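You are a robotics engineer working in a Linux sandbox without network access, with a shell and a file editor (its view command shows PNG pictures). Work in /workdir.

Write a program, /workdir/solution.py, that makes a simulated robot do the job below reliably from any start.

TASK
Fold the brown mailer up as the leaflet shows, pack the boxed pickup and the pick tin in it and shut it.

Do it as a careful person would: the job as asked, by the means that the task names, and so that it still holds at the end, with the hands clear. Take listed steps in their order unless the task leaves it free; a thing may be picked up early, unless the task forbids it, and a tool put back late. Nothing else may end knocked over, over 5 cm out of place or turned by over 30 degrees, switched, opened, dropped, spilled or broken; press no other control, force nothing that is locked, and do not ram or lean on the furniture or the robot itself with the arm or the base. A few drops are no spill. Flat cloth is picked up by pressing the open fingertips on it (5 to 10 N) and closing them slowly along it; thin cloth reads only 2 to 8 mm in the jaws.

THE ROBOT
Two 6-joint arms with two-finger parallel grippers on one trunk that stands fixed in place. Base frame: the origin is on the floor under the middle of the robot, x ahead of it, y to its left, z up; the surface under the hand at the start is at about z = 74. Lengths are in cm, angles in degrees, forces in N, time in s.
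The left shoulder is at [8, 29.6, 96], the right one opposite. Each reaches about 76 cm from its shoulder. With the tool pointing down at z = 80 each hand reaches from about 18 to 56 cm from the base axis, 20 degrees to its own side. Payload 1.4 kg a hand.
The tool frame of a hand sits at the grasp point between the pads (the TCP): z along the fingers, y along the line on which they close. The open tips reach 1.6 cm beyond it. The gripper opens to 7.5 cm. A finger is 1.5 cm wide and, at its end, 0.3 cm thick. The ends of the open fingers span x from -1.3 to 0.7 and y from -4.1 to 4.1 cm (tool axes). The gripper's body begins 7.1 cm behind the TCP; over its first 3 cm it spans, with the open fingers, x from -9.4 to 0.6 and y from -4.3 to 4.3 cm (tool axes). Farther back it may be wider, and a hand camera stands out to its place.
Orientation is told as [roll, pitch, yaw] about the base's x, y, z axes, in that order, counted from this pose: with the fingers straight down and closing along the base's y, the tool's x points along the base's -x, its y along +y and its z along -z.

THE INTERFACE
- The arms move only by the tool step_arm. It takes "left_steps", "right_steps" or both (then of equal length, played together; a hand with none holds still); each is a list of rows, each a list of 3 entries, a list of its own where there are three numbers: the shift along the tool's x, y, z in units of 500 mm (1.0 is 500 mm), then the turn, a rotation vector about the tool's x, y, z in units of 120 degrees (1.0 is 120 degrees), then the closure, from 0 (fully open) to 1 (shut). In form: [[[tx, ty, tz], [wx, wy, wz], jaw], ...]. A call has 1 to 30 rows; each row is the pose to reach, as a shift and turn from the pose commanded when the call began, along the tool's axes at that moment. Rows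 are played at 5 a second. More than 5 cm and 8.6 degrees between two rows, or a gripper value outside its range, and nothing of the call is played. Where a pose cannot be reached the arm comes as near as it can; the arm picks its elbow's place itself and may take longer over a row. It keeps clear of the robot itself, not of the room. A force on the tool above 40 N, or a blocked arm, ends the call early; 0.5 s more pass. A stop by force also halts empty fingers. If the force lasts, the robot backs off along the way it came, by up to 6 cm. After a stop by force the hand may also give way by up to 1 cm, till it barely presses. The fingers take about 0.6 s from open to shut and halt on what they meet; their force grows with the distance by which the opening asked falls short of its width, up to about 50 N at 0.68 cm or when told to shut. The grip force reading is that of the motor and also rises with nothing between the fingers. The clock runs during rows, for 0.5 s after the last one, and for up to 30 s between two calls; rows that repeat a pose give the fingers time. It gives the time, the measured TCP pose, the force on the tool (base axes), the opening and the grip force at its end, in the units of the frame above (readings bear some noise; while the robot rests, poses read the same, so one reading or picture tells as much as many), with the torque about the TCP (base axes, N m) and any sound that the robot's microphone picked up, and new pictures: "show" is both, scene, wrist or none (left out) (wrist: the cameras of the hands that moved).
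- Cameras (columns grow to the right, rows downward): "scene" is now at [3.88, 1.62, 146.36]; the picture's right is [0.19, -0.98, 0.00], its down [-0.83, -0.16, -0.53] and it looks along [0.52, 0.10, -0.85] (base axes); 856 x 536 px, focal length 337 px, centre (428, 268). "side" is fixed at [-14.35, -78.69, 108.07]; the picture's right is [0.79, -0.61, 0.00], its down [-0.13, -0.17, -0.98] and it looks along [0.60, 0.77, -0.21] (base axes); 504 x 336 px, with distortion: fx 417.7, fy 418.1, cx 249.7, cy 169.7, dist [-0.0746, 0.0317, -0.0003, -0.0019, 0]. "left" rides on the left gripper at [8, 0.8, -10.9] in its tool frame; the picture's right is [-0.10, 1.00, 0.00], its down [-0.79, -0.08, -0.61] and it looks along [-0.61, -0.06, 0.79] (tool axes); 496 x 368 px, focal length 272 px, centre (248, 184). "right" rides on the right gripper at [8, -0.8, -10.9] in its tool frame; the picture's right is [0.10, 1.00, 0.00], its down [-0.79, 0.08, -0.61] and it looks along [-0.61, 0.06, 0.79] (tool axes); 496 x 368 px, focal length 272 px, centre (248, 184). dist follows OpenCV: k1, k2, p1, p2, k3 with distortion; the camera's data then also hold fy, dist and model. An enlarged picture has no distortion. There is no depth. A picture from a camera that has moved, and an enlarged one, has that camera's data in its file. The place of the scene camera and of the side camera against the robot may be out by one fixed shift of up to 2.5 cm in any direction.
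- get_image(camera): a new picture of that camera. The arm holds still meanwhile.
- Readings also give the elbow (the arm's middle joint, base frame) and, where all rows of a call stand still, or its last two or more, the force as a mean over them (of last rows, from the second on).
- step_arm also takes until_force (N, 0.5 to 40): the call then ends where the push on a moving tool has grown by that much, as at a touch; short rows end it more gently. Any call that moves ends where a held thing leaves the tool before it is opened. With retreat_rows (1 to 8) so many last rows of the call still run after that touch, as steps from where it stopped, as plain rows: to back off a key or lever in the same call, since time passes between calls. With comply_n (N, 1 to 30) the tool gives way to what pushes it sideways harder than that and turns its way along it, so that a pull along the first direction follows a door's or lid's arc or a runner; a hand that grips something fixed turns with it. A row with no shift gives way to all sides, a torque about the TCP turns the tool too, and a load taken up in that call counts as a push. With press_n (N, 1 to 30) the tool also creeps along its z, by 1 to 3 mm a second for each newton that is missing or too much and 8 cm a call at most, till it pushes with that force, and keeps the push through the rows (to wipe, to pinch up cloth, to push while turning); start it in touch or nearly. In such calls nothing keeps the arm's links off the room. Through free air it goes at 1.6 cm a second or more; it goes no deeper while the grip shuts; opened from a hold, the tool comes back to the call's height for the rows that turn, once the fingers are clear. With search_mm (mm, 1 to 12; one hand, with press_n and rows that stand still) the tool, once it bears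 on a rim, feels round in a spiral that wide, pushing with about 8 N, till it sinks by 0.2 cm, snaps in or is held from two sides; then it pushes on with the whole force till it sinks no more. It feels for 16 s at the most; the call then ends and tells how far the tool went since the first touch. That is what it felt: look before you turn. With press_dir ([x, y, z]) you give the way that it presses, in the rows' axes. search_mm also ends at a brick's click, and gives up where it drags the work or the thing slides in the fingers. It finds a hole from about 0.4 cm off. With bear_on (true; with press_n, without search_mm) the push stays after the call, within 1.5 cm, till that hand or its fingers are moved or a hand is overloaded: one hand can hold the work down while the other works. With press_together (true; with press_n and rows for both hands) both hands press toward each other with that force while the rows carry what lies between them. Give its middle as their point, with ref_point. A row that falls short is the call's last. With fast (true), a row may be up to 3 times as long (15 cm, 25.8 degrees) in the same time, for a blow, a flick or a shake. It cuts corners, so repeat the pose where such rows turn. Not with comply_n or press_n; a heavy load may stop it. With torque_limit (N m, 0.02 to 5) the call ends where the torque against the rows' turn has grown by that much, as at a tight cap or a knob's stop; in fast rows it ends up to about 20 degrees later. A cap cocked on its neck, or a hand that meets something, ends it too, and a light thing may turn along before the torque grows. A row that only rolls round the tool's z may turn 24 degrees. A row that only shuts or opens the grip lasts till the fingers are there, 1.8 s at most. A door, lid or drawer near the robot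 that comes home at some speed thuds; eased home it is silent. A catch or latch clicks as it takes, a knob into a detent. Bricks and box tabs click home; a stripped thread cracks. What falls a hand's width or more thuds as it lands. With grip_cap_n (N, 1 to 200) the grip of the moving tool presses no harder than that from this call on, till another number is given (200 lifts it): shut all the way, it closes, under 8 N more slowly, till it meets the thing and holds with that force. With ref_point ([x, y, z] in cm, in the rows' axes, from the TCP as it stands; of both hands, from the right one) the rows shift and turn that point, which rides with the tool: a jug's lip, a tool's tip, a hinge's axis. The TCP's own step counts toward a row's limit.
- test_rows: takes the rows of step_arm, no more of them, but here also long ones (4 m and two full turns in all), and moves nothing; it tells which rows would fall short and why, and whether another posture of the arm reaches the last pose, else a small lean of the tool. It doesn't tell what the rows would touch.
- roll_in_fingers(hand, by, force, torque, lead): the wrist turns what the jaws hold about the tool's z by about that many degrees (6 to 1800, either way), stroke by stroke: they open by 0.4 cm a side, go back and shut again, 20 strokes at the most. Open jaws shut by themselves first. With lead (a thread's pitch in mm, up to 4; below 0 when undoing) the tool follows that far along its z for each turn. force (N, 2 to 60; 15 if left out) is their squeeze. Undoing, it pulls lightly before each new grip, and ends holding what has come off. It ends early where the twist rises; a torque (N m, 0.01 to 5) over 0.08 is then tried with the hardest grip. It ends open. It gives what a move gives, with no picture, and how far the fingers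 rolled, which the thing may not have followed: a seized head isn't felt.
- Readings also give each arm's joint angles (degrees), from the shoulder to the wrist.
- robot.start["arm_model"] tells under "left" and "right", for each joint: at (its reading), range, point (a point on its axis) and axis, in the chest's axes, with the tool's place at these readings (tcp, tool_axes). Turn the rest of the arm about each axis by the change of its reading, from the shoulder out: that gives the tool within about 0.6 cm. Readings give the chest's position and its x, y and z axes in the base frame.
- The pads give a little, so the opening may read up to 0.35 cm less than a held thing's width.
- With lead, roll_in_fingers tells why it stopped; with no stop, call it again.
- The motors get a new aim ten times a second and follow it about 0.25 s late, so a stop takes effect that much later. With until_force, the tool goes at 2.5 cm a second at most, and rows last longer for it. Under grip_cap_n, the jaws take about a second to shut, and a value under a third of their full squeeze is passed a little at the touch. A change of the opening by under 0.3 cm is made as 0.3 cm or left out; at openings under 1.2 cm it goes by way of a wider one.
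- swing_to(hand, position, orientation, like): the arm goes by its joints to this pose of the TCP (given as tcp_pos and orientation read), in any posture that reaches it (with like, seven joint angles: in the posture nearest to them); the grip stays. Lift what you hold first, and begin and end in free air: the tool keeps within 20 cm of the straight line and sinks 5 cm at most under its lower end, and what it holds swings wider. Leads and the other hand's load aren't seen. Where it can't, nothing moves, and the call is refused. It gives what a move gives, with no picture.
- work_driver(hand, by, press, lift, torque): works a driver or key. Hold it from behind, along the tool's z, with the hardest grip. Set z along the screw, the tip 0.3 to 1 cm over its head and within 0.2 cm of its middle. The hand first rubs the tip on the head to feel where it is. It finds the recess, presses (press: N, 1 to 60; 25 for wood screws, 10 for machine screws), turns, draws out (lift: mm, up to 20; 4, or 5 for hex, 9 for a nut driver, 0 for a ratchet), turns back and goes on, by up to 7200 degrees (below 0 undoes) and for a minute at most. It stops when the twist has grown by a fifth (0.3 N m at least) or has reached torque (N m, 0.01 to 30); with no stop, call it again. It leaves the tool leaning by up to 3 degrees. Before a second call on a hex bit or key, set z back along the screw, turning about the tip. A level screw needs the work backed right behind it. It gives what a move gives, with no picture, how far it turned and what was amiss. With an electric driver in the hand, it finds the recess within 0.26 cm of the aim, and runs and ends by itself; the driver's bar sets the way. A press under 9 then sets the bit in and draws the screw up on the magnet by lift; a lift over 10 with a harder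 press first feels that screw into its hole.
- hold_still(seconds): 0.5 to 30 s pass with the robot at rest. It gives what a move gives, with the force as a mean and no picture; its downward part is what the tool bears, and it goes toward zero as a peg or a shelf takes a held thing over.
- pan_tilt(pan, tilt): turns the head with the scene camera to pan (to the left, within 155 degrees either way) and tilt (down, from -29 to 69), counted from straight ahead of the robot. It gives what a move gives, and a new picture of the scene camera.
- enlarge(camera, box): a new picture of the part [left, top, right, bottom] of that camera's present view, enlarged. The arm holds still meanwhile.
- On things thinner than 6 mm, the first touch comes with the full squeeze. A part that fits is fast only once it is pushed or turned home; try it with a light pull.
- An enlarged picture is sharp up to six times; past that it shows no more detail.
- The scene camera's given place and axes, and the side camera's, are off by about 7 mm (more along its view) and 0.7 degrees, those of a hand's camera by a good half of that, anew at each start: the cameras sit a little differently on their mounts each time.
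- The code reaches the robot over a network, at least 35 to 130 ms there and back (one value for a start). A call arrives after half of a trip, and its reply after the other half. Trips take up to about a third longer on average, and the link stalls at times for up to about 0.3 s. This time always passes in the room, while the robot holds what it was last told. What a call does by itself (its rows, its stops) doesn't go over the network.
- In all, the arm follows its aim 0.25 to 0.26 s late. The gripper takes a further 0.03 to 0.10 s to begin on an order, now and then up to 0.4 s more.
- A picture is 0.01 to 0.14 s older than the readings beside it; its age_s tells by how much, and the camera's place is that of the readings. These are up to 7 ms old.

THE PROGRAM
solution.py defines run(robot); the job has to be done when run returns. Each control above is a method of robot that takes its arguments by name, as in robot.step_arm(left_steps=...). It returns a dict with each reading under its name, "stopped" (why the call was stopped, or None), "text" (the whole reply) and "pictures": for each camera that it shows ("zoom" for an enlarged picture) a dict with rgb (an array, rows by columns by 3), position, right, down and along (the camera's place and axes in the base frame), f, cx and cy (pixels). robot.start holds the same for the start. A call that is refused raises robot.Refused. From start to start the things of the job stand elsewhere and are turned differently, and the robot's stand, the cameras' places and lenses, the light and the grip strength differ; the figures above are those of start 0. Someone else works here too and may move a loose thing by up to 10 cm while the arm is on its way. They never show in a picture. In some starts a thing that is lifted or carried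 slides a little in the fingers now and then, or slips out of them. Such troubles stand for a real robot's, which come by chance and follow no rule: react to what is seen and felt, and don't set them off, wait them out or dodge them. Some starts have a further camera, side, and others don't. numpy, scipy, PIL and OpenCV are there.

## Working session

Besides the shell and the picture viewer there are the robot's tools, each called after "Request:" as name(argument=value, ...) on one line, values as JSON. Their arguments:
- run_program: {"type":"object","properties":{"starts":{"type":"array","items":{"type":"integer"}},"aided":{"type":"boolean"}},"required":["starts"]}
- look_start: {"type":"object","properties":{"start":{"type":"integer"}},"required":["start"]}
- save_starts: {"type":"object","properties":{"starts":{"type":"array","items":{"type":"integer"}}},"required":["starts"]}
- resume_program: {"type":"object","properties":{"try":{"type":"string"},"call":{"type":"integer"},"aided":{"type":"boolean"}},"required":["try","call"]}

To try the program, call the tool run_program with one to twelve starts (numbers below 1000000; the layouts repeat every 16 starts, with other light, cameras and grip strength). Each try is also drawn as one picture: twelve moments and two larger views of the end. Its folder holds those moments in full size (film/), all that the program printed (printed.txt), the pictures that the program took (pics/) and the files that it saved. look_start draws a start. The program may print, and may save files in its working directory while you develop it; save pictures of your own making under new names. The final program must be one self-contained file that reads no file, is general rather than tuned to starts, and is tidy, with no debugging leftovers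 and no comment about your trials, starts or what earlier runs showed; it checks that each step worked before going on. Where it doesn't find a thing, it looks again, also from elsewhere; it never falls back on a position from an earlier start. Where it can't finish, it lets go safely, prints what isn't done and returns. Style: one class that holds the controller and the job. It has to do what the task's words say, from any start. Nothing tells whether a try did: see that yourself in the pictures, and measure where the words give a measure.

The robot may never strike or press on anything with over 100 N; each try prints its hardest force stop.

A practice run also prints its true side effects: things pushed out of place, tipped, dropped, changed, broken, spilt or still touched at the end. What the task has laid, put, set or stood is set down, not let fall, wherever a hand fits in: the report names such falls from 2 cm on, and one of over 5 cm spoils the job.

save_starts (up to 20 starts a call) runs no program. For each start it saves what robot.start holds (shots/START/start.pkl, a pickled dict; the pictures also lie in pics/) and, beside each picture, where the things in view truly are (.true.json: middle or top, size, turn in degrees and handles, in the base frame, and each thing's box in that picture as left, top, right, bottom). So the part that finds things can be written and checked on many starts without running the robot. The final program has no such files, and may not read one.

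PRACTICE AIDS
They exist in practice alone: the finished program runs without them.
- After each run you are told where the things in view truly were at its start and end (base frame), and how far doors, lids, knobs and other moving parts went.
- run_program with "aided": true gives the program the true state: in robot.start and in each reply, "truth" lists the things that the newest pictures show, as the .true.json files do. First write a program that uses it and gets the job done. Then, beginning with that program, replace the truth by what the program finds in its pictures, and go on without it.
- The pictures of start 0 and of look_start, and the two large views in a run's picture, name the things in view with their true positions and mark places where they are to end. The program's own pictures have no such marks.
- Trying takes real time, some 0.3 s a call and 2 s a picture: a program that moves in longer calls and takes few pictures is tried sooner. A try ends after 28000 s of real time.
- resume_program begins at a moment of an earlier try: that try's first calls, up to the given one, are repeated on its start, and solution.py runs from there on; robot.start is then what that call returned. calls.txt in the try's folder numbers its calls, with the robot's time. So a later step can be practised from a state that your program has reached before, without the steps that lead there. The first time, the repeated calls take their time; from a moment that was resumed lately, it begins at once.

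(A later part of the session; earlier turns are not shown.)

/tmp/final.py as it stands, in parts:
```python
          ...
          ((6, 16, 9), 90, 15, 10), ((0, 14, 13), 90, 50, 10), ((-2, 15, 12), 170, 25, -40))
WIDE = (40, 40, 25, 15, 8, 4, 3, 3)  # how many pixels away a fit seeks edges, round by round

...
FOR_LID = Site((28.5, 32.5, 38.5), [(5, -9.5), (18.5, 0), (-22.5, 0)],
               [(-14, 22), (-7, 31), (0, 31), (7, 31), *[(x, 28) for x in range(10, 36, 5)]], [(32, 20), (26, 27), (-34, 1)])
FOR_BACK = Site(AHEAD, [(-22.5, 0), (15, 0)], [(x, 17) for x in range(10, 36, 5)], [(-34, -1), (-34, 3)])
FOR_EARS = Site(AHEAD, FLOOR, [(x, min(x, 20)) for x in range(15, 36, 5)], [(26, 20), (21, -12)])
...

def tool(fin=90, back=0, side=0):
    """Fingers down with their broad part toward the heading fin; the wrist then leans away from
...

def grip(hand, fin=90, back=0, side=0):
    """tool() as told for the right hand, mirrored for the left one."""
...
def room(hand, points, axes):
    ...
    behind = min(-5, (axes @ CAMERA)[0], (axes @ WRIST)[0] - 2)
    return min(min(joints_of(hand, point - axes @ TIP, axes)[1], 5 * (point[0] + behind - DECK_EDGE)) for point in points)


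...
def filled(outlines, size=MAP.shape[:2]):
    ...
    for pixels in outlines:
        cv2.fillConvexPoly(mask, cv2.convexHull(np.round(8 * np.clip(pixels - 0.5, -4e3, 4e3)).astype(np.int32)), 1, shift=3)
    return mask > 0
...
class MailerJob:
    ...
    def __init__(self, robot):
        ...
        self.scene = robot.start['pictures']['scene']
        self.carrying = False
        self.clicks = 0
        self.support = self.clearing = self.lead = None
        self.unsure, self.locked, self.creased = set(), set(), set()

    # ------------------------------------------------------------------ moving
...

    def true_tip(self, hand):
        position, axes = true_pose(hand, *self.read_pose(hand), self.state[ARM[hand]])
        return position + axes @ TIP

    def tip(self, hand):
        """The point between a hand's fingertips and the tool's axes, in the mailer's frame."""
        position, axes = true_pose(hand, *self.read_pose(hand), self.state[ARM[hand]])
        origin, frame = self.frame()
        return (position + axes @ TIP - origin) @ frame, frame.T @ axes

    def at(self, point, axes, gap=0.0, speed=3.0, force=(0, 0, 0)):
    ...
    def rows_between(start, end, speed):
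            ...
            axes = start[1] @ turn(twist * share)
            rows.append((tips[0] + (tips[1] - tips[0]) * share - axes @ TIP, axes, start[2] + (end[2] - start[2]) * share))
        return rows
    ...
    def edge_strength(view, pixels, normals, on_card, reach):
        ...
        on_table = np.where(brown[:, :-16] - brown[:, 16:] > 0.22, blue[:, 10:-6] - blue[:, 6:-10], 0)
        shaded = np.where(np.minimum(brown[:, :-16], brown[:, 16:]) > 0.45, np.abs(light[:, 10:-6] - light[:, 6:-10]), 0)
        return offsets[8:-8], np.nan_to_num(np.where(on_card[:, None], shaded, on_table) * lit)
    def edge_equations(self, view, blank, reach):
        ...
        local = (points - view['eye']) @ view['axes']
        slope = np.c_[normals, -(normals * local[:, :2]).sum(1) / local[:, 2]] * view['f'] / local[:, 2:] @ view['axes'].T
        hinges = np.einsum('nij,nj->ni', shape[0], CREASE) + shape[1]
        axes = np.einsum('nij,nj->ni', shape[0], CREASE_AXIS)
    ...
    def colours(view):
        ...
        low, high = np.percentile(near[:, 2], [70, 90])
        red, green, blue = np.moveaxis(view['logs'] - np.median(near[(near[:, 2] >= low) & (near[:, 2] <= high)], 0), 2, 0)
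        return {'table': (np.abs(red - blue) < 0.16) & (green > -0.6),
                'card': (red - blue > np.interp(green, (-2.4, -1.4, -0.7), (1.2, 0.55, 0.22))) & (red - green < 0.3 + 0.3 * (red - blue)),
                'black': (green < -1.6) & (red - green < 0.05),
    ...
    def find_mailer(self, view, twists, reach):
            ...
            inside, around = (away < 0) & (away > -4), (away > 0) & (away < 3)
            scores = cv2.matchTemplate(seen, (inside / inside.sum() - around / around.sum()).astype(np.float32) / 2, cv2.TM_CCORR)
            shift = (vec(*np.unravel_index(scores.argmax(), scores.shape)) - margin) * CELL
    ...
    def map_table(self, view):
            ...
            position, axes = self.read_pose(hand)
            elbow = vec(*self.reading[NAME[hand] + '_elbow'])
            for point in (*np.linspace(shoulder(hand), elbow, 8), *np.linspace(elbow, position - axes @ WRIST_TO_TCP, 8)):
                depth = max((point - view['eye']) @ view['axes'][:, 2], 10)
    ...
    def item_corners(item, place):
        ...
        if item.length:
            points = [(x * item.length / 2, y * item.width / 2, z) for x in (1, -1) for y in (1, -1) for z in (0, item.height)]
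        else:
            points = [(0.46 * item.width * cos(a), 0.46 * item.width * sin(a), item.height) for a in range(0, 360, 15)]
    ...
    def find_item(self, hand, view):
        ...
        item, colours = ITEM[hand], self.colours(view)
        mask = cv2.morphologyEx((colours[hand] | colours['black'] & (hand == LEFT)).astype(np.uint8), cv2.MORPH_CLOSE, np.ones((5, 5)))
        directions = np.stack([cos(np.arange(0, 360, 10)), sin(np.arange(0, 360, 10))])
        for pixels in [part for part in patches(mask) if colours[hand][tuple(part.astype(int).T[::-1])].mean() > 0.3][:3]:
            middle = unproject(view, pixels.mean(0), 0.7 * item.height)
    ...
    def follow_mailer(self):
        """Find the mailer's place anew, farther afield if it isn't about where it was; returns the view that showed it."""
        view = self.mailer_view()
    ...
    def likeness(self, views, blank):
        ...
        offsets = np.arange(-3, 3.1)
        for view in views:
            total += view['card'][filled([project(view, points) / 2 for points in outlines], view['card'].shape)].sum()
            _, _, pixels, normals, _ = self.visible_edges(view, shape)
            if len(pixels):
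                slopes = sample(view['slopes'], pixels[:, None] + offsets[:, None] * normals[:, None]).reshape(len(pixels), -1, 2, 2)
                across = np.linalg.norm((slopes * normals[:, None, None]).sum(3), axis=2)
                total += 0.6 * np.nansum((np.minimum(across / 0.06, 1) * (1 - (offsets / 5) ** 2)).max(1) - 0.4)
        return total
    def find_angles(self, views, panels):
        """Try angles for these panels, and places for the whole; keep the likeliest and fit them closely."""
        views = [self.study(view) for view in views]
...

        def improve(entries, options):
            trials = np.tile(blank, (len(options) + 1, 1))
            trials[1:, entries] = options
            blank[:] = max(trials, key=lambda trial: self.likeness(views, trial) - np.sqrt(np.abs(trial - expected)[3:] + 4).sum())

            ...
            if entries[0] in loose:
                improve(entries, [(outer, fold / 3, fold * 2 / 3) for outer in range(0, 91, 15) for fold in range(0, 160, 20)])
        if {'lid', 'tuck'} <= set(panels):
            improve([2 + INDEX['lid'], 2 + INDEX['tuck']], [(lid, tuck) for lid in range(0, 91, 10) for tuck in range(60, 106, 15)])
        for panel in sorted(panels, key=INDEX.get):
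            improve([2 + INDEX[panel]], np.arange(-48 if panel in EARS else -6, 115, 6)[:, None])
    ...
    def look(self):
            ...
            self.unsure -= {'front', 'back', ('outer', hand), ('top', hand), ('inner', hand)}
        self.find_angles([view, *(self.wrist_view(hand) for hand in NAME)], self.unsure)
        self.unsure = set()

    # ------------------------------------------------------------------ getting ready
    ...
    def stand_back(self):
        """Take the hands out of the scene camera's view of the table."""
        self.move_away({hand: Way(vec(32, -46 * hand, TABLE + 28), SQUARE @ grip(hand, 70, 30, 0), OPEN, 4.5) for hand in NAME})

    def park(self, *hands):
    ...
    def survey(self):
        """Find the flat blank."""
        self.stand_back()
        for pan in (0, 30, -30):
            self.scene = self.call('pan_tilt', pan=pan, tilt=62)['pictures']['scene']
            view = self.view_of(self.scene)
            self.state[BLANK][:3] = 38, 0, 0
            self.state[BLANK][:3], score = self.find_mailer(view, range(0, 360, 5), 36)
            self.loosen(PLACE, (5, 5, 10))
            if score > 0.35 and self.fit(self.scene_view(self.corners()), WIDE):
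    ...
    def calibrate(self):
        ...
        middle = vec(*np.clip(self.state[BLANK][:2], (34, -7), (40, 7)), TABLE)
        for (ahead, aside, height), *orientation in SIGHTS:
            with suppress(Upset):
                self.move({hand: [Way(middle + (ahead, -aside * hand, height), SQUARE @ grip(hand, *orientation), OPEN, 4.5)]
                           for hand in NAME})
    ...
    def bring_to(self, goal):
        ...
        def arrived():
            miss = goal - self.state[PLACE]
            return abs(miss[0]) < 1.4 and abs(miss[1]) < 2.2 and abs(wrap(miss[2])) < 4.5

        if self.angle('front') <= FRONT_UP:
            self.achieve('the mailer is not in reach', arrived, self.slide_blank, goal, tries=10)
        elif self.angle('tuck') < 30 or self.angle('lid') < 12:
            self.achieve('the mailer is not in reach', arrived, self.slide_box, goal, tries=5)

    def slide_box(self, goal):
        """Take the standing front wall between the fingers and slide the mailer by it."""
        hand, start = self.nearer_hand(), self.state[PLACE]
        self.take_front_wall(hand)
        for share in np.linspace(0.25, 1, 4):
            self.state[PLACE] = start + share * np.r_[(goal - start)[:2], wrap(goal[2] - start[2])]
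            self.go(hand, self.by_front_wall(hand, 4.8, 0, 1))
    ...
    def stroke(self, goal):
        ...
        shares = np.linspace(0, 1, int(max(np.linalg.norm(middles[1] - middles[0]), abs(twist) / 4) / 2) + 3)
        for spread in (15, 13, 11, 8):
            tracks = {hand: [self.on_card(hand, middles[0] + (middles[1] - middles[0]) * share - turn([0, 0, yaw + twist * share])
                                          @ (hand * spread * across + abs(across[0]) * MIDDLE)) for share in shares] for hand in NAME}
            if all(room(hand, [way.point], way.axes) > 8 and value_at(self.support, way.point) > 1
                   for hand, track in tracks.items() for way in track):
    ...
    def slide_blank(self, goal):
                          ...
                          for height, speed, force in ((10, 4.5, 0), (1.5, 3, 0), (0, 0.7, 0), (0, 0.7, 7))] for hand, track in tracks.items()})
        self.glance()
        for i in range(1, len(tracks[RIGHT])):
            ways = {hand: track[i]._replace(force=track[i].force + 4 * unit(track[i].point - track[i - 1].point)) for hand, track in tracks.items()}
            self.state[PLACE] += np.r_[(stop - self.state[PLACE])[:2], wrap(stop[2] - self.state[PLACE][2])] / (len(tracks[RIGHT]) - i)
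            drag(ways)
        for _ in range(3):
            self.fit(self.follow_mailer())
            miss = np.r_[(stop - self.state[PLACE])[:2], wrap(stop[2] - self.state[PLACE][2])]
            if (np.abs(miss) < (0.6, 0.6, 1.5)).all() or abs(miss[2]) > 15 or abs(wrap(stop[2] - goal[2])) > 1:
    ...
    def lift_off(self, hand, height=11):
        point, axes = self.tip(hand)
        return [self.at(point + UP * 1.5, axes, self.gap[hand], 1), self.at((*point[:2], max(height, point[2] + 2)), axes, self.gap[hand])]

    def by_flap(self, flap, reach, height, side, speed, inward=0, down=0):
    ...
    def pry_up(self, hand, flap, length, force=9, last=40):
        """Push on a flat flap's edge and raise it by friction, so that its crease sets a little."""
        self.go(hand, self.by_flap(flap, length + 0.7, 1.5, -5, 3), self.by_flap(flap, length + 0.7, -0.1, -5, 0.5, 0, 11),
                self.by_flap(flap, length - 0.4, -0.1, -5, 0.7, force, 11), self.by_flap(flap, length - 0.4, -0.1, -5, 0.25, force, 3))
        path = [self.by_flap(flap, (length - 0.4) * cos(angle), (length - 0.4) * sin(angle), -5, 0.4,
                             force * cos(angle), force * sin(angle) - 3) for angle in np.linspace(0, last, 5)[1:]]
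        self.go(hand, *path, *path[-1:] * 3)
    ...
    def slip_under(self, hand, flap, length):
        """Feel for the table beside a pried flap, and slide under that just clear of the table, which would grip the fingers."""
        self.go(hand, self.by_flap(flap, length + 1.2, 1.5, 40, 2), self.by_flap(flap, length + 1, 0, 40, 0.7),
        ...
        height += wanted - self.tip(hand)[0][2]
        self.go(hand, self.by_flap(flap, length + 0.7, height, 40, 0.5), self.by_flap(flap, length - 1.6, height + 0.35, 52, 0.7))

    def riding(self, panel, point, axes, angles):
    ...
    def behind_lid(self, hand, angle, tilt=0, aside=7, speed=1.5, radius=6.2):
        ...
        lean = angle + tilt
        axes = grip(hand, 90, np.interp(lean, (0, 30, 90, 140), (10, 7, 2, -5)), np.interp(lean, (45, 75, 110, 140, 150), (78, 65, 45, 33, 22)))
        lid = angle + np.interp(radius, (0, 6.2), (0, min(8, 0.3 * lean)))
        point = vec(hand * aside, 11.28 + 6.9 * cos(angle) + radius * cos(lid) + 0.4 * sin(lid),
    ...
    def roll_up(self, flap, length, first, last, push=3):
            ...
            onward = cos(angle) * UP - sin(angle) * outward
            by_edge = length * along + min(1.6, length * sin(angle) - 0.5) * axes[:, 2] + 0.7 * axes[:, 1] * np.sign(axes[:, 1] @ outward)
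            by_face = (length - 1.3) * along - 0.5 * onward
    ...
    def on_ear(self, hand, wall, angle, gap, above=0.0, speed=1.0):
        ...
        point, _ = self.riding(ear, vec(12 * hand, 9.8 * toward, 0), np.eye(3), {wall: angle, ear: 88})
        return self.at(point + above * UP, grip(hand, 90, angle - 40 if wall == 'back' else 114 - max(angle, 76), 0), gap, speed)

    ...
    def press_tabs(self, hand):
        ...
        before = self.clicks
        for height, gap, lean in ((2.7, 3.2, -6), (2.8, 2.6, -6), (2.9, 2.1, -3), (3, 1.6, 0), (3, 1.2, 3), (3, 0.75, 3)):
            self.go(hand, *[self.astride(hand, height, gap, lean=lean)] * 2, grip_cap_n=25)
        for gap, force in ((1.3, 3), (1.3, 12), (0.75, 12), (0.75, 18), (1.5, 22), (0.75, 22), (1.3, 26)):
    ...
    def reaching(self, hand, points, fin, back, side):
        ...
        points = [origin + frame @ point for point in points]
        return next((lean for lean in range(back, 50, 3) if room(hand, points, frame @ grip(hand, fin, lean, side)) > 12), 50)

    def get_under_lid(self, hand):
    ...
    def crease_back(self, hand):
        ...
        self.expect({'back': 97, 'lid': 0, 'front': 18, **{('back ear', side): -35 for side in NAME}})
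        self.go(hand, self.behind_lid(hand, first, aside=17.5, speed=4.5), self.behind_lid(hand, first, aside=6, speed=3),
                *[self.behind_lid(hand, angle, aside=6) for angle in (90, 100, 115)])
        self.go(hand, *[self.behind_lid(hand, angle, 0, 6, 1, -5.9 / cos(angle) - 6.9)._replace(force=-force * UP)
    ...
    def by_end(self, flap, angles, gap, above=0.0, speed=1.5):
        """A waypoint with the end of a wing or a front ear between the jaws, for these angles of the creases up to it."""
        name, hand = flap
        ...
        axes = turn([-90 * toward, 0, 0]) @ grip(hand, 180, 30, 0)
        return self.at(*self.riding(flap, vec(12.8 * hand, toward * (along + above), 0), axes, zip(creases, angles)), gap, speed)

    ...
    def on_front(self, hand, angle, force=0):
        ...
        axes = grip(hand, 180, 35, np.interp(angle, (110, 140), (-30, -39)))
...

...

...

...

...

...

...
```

```bash
cd /workdir; cat >> dev/sub.py <<'E'
def S(a,b):
    fs=[f for f in __import__('glob').glob('/workdir/src/*') if a in open(f).read()]
    if len(fs)!=1 or open(fs[0]).read().count(a)!=1: print('FAILED',len(fs),a[:90]); return
    sub(fs[0],a,b)
E
cat > /tmp/e.py <<'E'
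exec(open('/workdir/dev/sub.py').read())
import re,glob
S('''        self.carrying = False
        self.clicks = 0
        self.support = self.clearing = self.lead = None
        self.unsure, self.locked, self.creased = set(), set(), set()
''','''        self.support = self.clearing = None  # maps: how far inside the table's edge, how far from the leaflet
        self.lead = RIGHT  # the hand that raises the walls
        self.carrying = {}  # for a hand with an item, the waypoint where it took that
        self.unsure = set()  # creases that have to be measured anew
        self.locked = set()  # sides whose tabs have clicked
        self.clicks = 0
        self.front_creased = False
''')
S('''    def true_tip(self, hand):
        position, axes = true_pose(hand, *self.read_pose(hand), self.state[ARM[hand]])
        return position + axes @ TIP

    def tip(self, hand):
        """The point between a hand's fingertips and the tool's axes, in the mailer's frame."""
        position, axes = true_pose(hand, *self.read_pose(hand), self.state[ARM[hand]])
        origin, frame = self.frame()
        return (position + axes @ TIP - origin) @ frame, frame.T @ axes
''','''    def here(self, hand):
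        """The waypoint at which a hand truly is."""
        position, axes = true_pose(hand, *self.read_pose(hand), self.state[ARM[hand]])
        return Way(position + axes @ TIP, axes, self.gap[hand])

    def tip(self, hand):
        """The point between a hand's fingertips and the tool's axes, in the mailer's frame."""
        here, (origin, frame) = self.here(hand), self.frame()
        return (here.point - origin) @ frame, frame.T @ here.axes
''')
S('''            position, axes = true_pose(hand, *self.read_pose(hand), self.state[ARM[hand]])
            tip = position + axes @ TIP
            paths[hand] = [Way(vec(tip[0], tip[1], max(tip[2], TABLE + 13)), axes, self.gap[hand], 4.5), goal]
''','''            here = self.here(hand)
            paths[hand] = [shifted(here, UP * max(0, TABLE + 13 - here.point[2]), speed=4.5), goal]
''')
S('''        for view in views:
            self.fit(view)

    def look(self):
        """Park the hands and measure the mailer's place and all its creases."""
        self.park()
''','''        return [self.fit(view) for view in views]

    def measure(self):
        """Park the hands and measure the mailer's place and creases; tells if the scene camera bears them out."""
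        self.park()
''')
S('''        self.find_angles([view, *(self.wrist_view(hand) for hand in NAME)], self.unsure)
        self.unsure = set()
''','''        panels, self.unsure = self.unsure, set()
        return self.find_angles([view, *(self.wrist_view(hand) for hand in NAME)], panels)[0] > 0

    def seek_mailer(self, pan):
        """Turn the head and search the whole table for the mailer; returns how well the best place suits."""
        self.stand_back()
        self.scene = self.call('pan_tilt', pan=pan, tilt=62)['pictures']['scene']
        self.state[PLACE] = 38, 0, 0
        self.state[PLACE], score = self.find_mailer(self.view_of(self.scene), range(0, 360, 5), 36)
        return score

    def look(self):
        """Measure the mailer; if it doesn't look as it should, seek it afresh."""
        if self.measure():
            return
        for pan in PANS:
            self.seek_mailer(pan)
            self.unsure = set(PANELS) - {'floor'}
            if self.measure():
                return
        raise Unfinished('the mailer was not found again')
''')
S('''keep the likeliest and fit them closely."""''','''keep the likeliest and fit them to each view."""''')
S('''        self.stand_back()
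        for pan in (0, 30, -30):
            self.scene = self.call('pan_tilt', pan=pan, tilt=62)['pictures']['scene']
            view = self.view_of(self.scene)
            self.state[BLANK][:3] = 38, 0, 0
            self.state[BLANK][:3], score = self.find_mailer(view, range(0, 360, 5), 36)
''','''        for pan in PANS:
            score = self.seek_mailer(pan)
''')
S('''WIDE = (''','''PANS = (0, 30, -30)  # where the head looks for the mailer
WIDE = (''')
S('''def tool(fin=90''','''def shifted(way, shift, **changes):
    return way._replace(point=way.point + shift, **changes)


def offset(place, other):
    """How far one place (x, y, yaw) lies from another."""
    return np.r_[(place - other)[:2], wrap(place[2] - other[2])]


def tool(fin=90''')
S('''        if abs(self.width(hand) - ITEM[hand].width + 0.1) > 0.5:
            raise Upset('the grip missed')
        self.carrying = True
        return way._replace(gap=0)
''','''        if not self.holds_item(hand):
            raise Upset('the grip missed')
        self.carrying[hand] = way._replace(gap=0)
        return self.carrying[hand]

    def holds_item(self, hand):
        return abs(self.width(hand) - ITEM[hand].width + 0.1) < 0.5
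''')
S('''        self.carrying = False
''','''        self.carrying.clear()
''')
S('''    def leeway(self, hand):''','''    def put_back(self, hand):
        """Take an item that is still in the hand back to where it lay, unless it is down in the mailer."""
        here, start = self.here(hand), self.carrying[hand]
        if self.holds_item(hand) and not (np.abs(self.tip(hand)[0]) < (9, 5.6, 4.5)).all():
            self.go(hand, *[shifted(way, UP * (TABLE + 10.5 - way.point[2]), speed=2) for way in (here, start)])
            self.set_down(hand, start)

    def leeway(self, hand):''')
S('''        self.glance()
        self.go(hand, self.at((x, -2''','''        self.fit(self.follow_mailer())
        self.go(hand, self.at((x, -2''')
S("self.creased.add('front')","self.front_creased = True")
S('bool(self.creased)','self.front_creased')
S("""'the mailer is not in reach', arrived, self.slide_blank""","""'slide the blank into reach', arrived, self.slide_blank""")
S("""'the mailer is not in reach', arrived, self.slide_box""","""'slide the mailer into reach', arrived, self.slide_box""")
S("hand, start = self.nearer_hand(), self.state[PLACE]","""start = self.state[PLACE]
        hand = LEFT if start[1] > 2 else RIGHT""")
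S("f'the {ITEM[hand].name} is in the way'","f'set the {ITEM[hand].name} aside'")
S("here.shifted(UP - 7","shifted(here, UP - 7")
for f in glob.glob('/workdir/src/[1-7]*'):
    s=open(f).read()
    open(f,'w').write(re.sub(r'(\w+(?:\[-?\d\])?)\._replace\(point=\1\.point \+ ',r'shifted(\1, ',s))
# ---- long lines
S('''               [(-14, 22), (-7, 31), (0, 31), (7, 31), *[(x, 28) for x in range(10, 36, 5)]], [(32, 20), (26, 27), (-34, 1)])''',
'''               [(-14, 22), (-7, 31), (0, 31), (7, 31), *[(x, 28) for x in range(10, 36, 5)]],
               [(32, 20), (26, 27), (-34, 1)])''')
S('''    return min(min(joints_of(hand, point - axes @ TIP, axes)[1], 5 * (point[0] + behind - DECK_EDGE)) for point in points)''',
'''    return min(min(joints_of(hand, point - axes @ TIP, axes)[1], 5 * (point[0] + behind - DECK_EDGE))
               for point in points)''')
S('''        cv2.fillConvexPoly(mask, cv2.convexHull(np.round(8 * np.clip(pixels - 0.5, -4e3, 4e3)).astype(np.int32)), 1, shift=3)''',
'''        eighths = np.round(8 * np.clip(pixels - 0.5, -4e3, 4e3)).astype(np.int32)
        cv2.fillConvexPoly(mask, cv2.convexHull(eighths), 1, shift=3)''')
S('''            rows.append((tips[0] + (tips[1] - tips[0]) * share - axes @ TIP, axes, start[2] + (end[2] - start[2]) * share))''',
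'''            tip, gap = tips[0] + (tips[1] - tips[0]) * share, start[2] + (end[2] - start[2]) * share
            rows.append((tip - axes @ TIP, axes, gap))''')
S('''        shaded = np.where(np.minimum(brown[:, :-16], brown[:, 16:]) > 0.45, np.abs(light[:, 10:-6] - light[:, 6:-10]), 0)''',
'''        all_brown = np.minimum(brown[:, :-16], brown[:, 16:]) > 0.45
        shaded = np.where(all_brown, np.abs(light[:, 10:-6] - light[:, 6:-10]), 0)''')
S('''        slope = np.c_[normals, -(normals * local[:, :2]).sum(1) / local[:, 2]] * view['f'] / local[:, 2:] @ view['axes'].T''',
'''        slope = np.c_[normals, -(normals * local[:, :2]).sum(1) / local[:, 2]] * view['f'] / local[:, 2:]
        slope = slope @ view['axes'].T''')
S('''        red, green, blue = np.moveaxis(view['logs'] - np.median(near[(near[:, 2] >= low) & (near[:, 2] <= high)], 0), 2, 0)
''','''        table = np.median(near[(near[:, 2] >= low) & (near[:, 2] <= high)], 0)
        red, green, blue = np.moveaxis(view['logs'] - table, 2, 0)
        warm = red - blue > np.interp(green, (-2.4, -1.4, -0.7), (1.2, 0.55, 0.22))
''')
S("""'card': (red - blue > np.interp(green, (-2.4, -1.4, -0.7), (1.2, 0.55, 0.22))) & (""","""'card': warm & (""")
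S('''            scores = cv2.matchTemplate(seen, (inside / inside.sum() - around / around.sum()).astype(np.float32) / 2, cv2.TM_CCORR)''',
'''            template = (inside / inside.sum() - around / around.sum()).astype(np.float32) / 2
            scores = cv2.matchTemplate(seen, template, cv2.TM_CCORR)''')
S('''            elbow = vec(*self.reading[NAME[hand] + '_elbow'])
            for point in (*np.linspace(shoulder(hand), elbow, 8), *np.linspace(elbow, position - axes @ WRIST_TO_TCP, 8)):''',
'''            elbow, wrist = vec(*self.reading[NAME[hand] + '_elbow']), position - axes @ WRIST_TO_TCP
            for point in (*np.linspace(shoulder(hand), elbow, 8), *np.linspace(elbow, wrist, 8)):''')
S('''            points = [(x * item.length / 2, y * item.width / 2, z) for x in (1, -1) for y in (1, -1) for z in (0, item.height)]''',
'''            points = [(x * item.length / 2, y * item.width / 2, z)
                      for x in (1, -1) for y in (1, -1) for z in (0, item.height)]''')
S('''        mask = cv2.morphologyEx((colours[hand] | colours['black'] & (hand == LEFT)).astype(np.uint8), cv2.MORPH_CLOSE, np.ones((5, 5)))
''','''        mask = colours[hand] | colours['black'] & (hand == LEFT)
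        mask = cv2.morphologyEx(mask.astype(np.uint8), cv2.MORPH_CLOSE, np.ones((5, 5)))
        parts = [part for part in patches(mask) if colours[hand][tuple(part.astype(int).T[::-1])].mean() > 0.3]
''')
S('''in [part for part in patches(mask) if colours[hand][tuple(part.astype(int).T[::-1])].mean() > 0.3][:3]:''','''in parts[:3]:''')
S('''anew, farther afield if it isn't about where it was; returns the view that showed it.''','''anew, farther afield if need be; returns the view that showed it.''')
S('''                slopes = sample(view['slopes'], pixels[:, None] + offsets[:, None] * normals[:, None]).reshape(len(pixels), -1, 2, 2)
''','''                slopes = sample(view['slopes'], pixels[:, None] + offsets[:, None] * normals[:, None])
                slopes = slopes.reshape(len(pixels), -1, 2, 2)
''')
S('''        def improve(entries, options):''','''        def merit(trial):
            return self.likeness(views, trial) - np.sqrt(np.abs(trial - expected)[3:] + 4).sum()

        def improve(entries, options):''')
S('''key=lambda trial: self.likeness(views, trial) - np.sqrt(np.abs(trial - expected)[3:] + 4).sum())''','key=merit)')
S('''[(outer, fold / 3, fold * 2 / 3) for outer in range(0, 91, 15) for fold in range(0, 160, 20)])''',
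'''[(outer, fold / 3, fold * 2 / 3)
                                  for outer in range(0, 91, 15) for fold in range(0, 160, 20)])''')
S('''2 + INDEX['tuck']], [(lid, tuck)''','''2 + INDEX['tuck']],
                    [(lid, tuck)''')
S('''SQUARE @ grip(hand, 70, 30, 0), OPEN, 4.5) for hand in NAME})''','''SQUARE @ grip(hand, 70, 30, 0), OPEN, 4.5)
                        for hand in NAME})''')
S('''        for (ahead, aside, height), *orientation in SIGHTS:''','''        for (ahead, aside, height), *angles in SIGHTS:''')
S('grip(hand, *orientation)','grip(hand, *angles)')
S('''        for spread in (15, 13, 11, 8):
            tracks = {hand: [self.on_card(hand, middles[0] + (middles[1] - middles[0]) * share - turn([0, 0, yaw + twist * share])
                                          @ (hand * spread * across + abs(across[0]) * MIDDLE)) for share in shares] for hand in NAME}
''','''        course = [(middles[0] + (middles[1] - middles[0]) * share, turn([0, 0, yaw + twist * share]))
                  for share in shares]
        for spread in (15, 13, 11, 8):
            tracks = {hand: [self.on_card(hand, middle - turned @ (hand * spread * across + abs(across[0]) * MIDDLE))
                             for middle, turned in course] for hand in NAME}
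''')
S('''        self.move({hand: [shifted(track[0], UP * height, speed=speed, force=-force * UP)
                          for height, speed, force in ((10, 4.5, 0), (1.5, 3, 0), (0, 0.7, 0), (0, 0.7, 7))] for hand, track in tracks.items()})
''','''        landing = (10, 4.5, 0), (1.5, 3, 0), (0, 0.7, 0), (0, 0.7, 7)
        self.move({hand: [shifted(track[0], UP * height, speed=speed, force=-force * UP)
                          for height, speed, force in landing] for hand, track in tracks.items()})
''')
S('''4 * unit(track[i].point - track[i - 1].point)) for hand, track in tracks.items()}
            self.state[PLACE] += np.r_[(stop - self.state[PLACE])[:2], wrap(stop[2] - self.state[PLACE][2])] / (''','''4 * unit(track[i].point - track[i - 1].point))
                    for hand, track in tracks.items()}
            self.state[PLACE] += offset(stop, self.state[PLACE]) / (''')
S('''miss = np.r_[(stop - self.state[PLACE])[:2], wrap(stop[2] - self.state[PLACE][2])]''','miss = offset(stop, self.state[PLACE])')
S('''share * np.r_[(goal - start)[:2], wrap(goal[2] - start[2])]''','share * offset(goal, start)')
S('''            miss = goal - self.state[PLACE]
            return abs(miss[0]) < 1.4 and abs(miss[1]) < 2.2 and abs(wrap(miss[2])) < 4.5''','''            return (np.abs(offset(goal, self.state[PLACE])) < (1.4, 2.2, 4.5)).all()''')
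S('''self.gap[hand], 1), self.at((*point[:2], max''','''self.gap[hand], 1),
                self.at((*point[:2], max''')
S('''        self.go(hand, self.by_flap(flap, length + 0.7, 1.5, -5, 3), self.by_flap(flap, length + 0.7, -0.1, -5, 0.5, 0, 11),
                self.by_flap(flap, length - 0.4, -0.1, -5, 0.7, force, 11), self.by_flap(flap, length - 0.4, -0.1, -5, 0.25, force, 3))''',
'''        self.go(hand, self.by_flap(flap, length + 0.7, 1.5, -5, 3),
                self.by_flap(flap, length + 0.7, -0.1, -5, 0.5, 0, 11),
                self.by_flap(flap, length - 0.4, -0.1, -5, 0.7, force, 11),
                self.by_flap(flap, length - 0.4, -0.1, -5, 0.25, force, 3))''')
S('''beside a pried flap, and slide under that just clear of the table, which would grip the fingers.''','''beside a pried flap, and slide under the flap just clear of the table's friction.''')
S('''height, 40, 0.5), self.by_flap(flap, length - 1.6''','''height, 40, 0.5),
                self.by_flap(flap, length - 1.6''')
S('''(10, 7, 2, -5)), np.interp(''','''(10, 7, 2, -5)),
                    np.interp(''')
S('''            by_edge = length * along + min(1.6, length * sin(angle) - 0.5) * axes[:, 2] + 0.7 * axes[:, 1] * np.sign(axes[:, 1] @ outward)''',
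'''            by_edge = (length * along + min(1.6, length * sin(angle) - 0.5) * axes[:, 2]
                       + 0.7 * axes[:, 1] * np.sign(axes[:, 1] @ outward))''')
S('''        return self.at(point + above * UP, grip(hand, 90, angle - 40 if wall == 'back' else 114 - max(angle, 76), 0), gap, speed)''',
'''        back = angle - 40 if wall == 'back' else 114 - max(angle, 76)
        return self.at(point + above * UP, grip(hand, 90, back, 0), gap, speed)''')
S('''(2.9, 2.1, -3), (3, 1.6, 0)''','''(2.9, 2.1, -3),
                                  (3, 1.6, 0)''')
S('''        return next((lean for lean in range(back, 50, 3) if room''','''        return next((lean for lean in range(back, 50, 3)
                     if room''')
S('''aside=17.5, speed=4.5), self.behind_lid''','''aside=17.5, speed=4.5),
                self.behind_lid''')
S('''between the jaws, for these angles of the creases up to it.''','''between the jaws, for these angles of its creases.''')
S('''        return self.at(*self.riding(flap, vec(12.8 * hand, toward * (along + above), 0), axes, zip(creases, angles)), gap, speed)''',
'''        point = vec(12.8 * hand, toward * (along + above), 0)
        return self.at(*self.riding(flap, point, axes, zip(creases, angles)), gap, speed)''')
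S('''- 0.4 * sin(angle), CARD / 2 + 5.9''','''- 0.4 * sin(angle),
                    CARD / 2 + 5.9''')
S('''4, 7, 4.5), self.by_end(ear, first, 4, 4)''','''4, 7, 4.5),
                self.by_end(ear, first, 4, 4)''')
S('''first, push=0), *[self.behind_ear''','''first, push=0),
                    *[self.behind_ear''')
S('''self.go(hand, self.astride(hand, 3, 1, 0, 1.5)._replace(gap=3), self.astride(hand, 11, 1, 0, 2)._replace(gap=3))''',
'''self.go(hand, self.astride(hand, 3, 1, 0, 1.5)._replace(gap=3),
                    self.astride(hand, 11, 1, 0, 2)._replace(gap=3))''')
S('''self.place_for(site, worker)) for *_''','''self.place_for(site, worker))
                  for *_''')
S('''        aside = held._replace(point=spot + ITEM[hand].grip_height * UP, axes=tool(-20 * hand, atan2(-held.axes[2, 0], -held.axes[2, 2])))''',
'''        aside = held._replace(point=spot + ITEM[hand].grip_height * UP, axes=tool(-20 * hand, backward(held.axes)))''')
S('''        axes, (x, y), height = grip(hand, 90, atan2(-held.axes[2, 0], -held.axes[2, 2]), 0), item.berth, item.grip_height + CARD''',
'''        axes, (x, y), height = grip(hand, 90, backward(held.axes), 0), item.berth, item.grip_height + CARD''')
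S('''def grip(hand, fin=90''','''def backward(axes):
    """The lean that tool() calls back."""
    return atan2(-axes[2, 0], -axes[2, 2])


def grip(hand, fin=90''')
S('''A waypoint on the tuck flap's outer face. The push draws the fingertips toward its edge, so they aim short.''','''A waypoint on the tuck flap's outer face; the push draws the fingertips toward its edge, so aim short.''')
S('''        return self.on_lid(vec(-2.5 * hand, 5.64, 18.04) + radius * along - 0.5 * onward, axes, 0, speed, push * onward, 0)''',
'''        point = vec(-2.5 * hand, 5.64, 18.04) + radius * along - 0.5 * onward
        return self.on_lid(point, axes, 0, speed, push * onward)''')
S('''        return self.on_lid(vec(8.2 * hand, 5.64, 12.1) + radius * along - 0.6 * onward, axes, 0, speed, push * onward, 0)''',
'''        point = vec(8.2 * hand, 5.64, 12.1) + radius * along - 0.6 * onward
        return self.on_lid(point, axes, 0, speed, push * onward)''')
S('''    def on_lid(self, point, axes, gap=0.0, speed=3.0, force=(0, 0, 0), lid=None):
        """A waypoint that rides with the lid, told as if the lid stood upright."""
        tipped = turn([self.angle('back') - 90 + (self.angle('lid') if lid is None else lid), 0, 0])''','''    def on_lid(self, point, axes, gap, speed, force):
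        """A waypoint by the open lid, which leans as the back wall does; it is told as if both stood upright."""
        tipped = turn([self.angle('back') - 90, 0, 0])''')
S('gap, speed, force, 0)','gap, speed, force)')
S('''        return self.at(lean @ (3.5 * hand, ahead, height) - (0, 5.64, 0), lean @ grip(hand, 180, 30, 0), gap, speed, -force * UP)''',
'''        point = lean @ (3.5 * hand, ahead, height) - (0, 5.64, 0)
        return self.at(point, lean @ grip(hand, 180, 30, 0), gap, speed, -force * UP)''')
S('''8.3, 3), self.by_front_wall(hand, 12, 3, 3, -3))''','''8.3, 3),
                self.by_front_wall(hand, 12, 3, 3, -3))''')
S('''        return self.at(far - gap / 2 * vec(0, cos(lean), -sin(lean)), grip(hand, 180, 35, lean), gap, speed, -force * UP)''',
'''        between = far - gap / 2 * vec(0, cos(lean), -sin(lean))
        return self.at(between, grip(hand, 180, 35, lean), gap, speed, -force * UP)''')
S('''        return self.over_corner(hand, lid, 11 - radius * sin(tuck - slope) / sin(slope), radius * sin(tuck) / sin(slope) + 0.4, lean, 5)''',
'''        along, gap = 11 - radius * sin(tuck - slope) / sin(slope), radius * sin(tuck) / sin(slope) + 0.4
        return self.over_corner(hand, lid, along, gap, lean, 5)''')
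E
python3 /tmp/e.py;  awk 'length>120{print FILENAME":"FNR": "$0}' src/* | cut -c5-; cat src/* > /tmp/final.py; python3 -m py_compile /tmp/final.py; grep -n "creased\|carrying\|true_tip\|nearer_hand\|on_lid" src/* dev/job.py dev/harness.py | cut -c1-150
```

```text
src/00_head.py:393:        self.carrying = {}  # for a hand with an item, the waypoint where it took that
src/00_head.py:397:        self.front_creased = False
src/10_motion.py:103:            if mishaps > 6 or stop and (self.carrying or 'held thing' not in stop):
src/40_fold.py:282:            self.front_creased = True
src/40_fold.py:287:        self.expect({'front': 0.59 * last, **{('front ear', side): -30 * self.front_creased for side in NAME}})
src/50_pack.py:50:        self.carrying[hand] = way._replace(gap=0)
src/50_pack.py:51:        return self.carrying[hand]
src/50_pack.py:58:        self.carrying.clear()
src/50_pack.py:64:        here, start = self.here(hand), self.carrying[hand]
src/60_close.py:4:    def on_lid(self, point, axes, gap, speed, force):
src/60_close.py:11:        return self.on_lid(vec(hand * aside, 5.64, 10.3), grip(hand, 180, 65, 0), gap, speed, force)
src/60_close.py:19:        return self.on_lid(point, axes, 0, speed, push * onward)
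src/60_close.py:25:        return self.on_lid(point, axes, 0, speed, push * onward)
src/70_job.py:6:        for hand in list(self.carrying):
src/70_job.py:9:        self.carrying.clear()
src/70_job.py:54:        yield ('crease the front wall', lambda: self.front_creased and angle('front') > 78,
dev/job.py:6:        if r.get('stopped') and ('held thing' not in r['stopped'] or s.carrying): print('  STOP',s.calls,s.where(),r['stopped'][:70])
```

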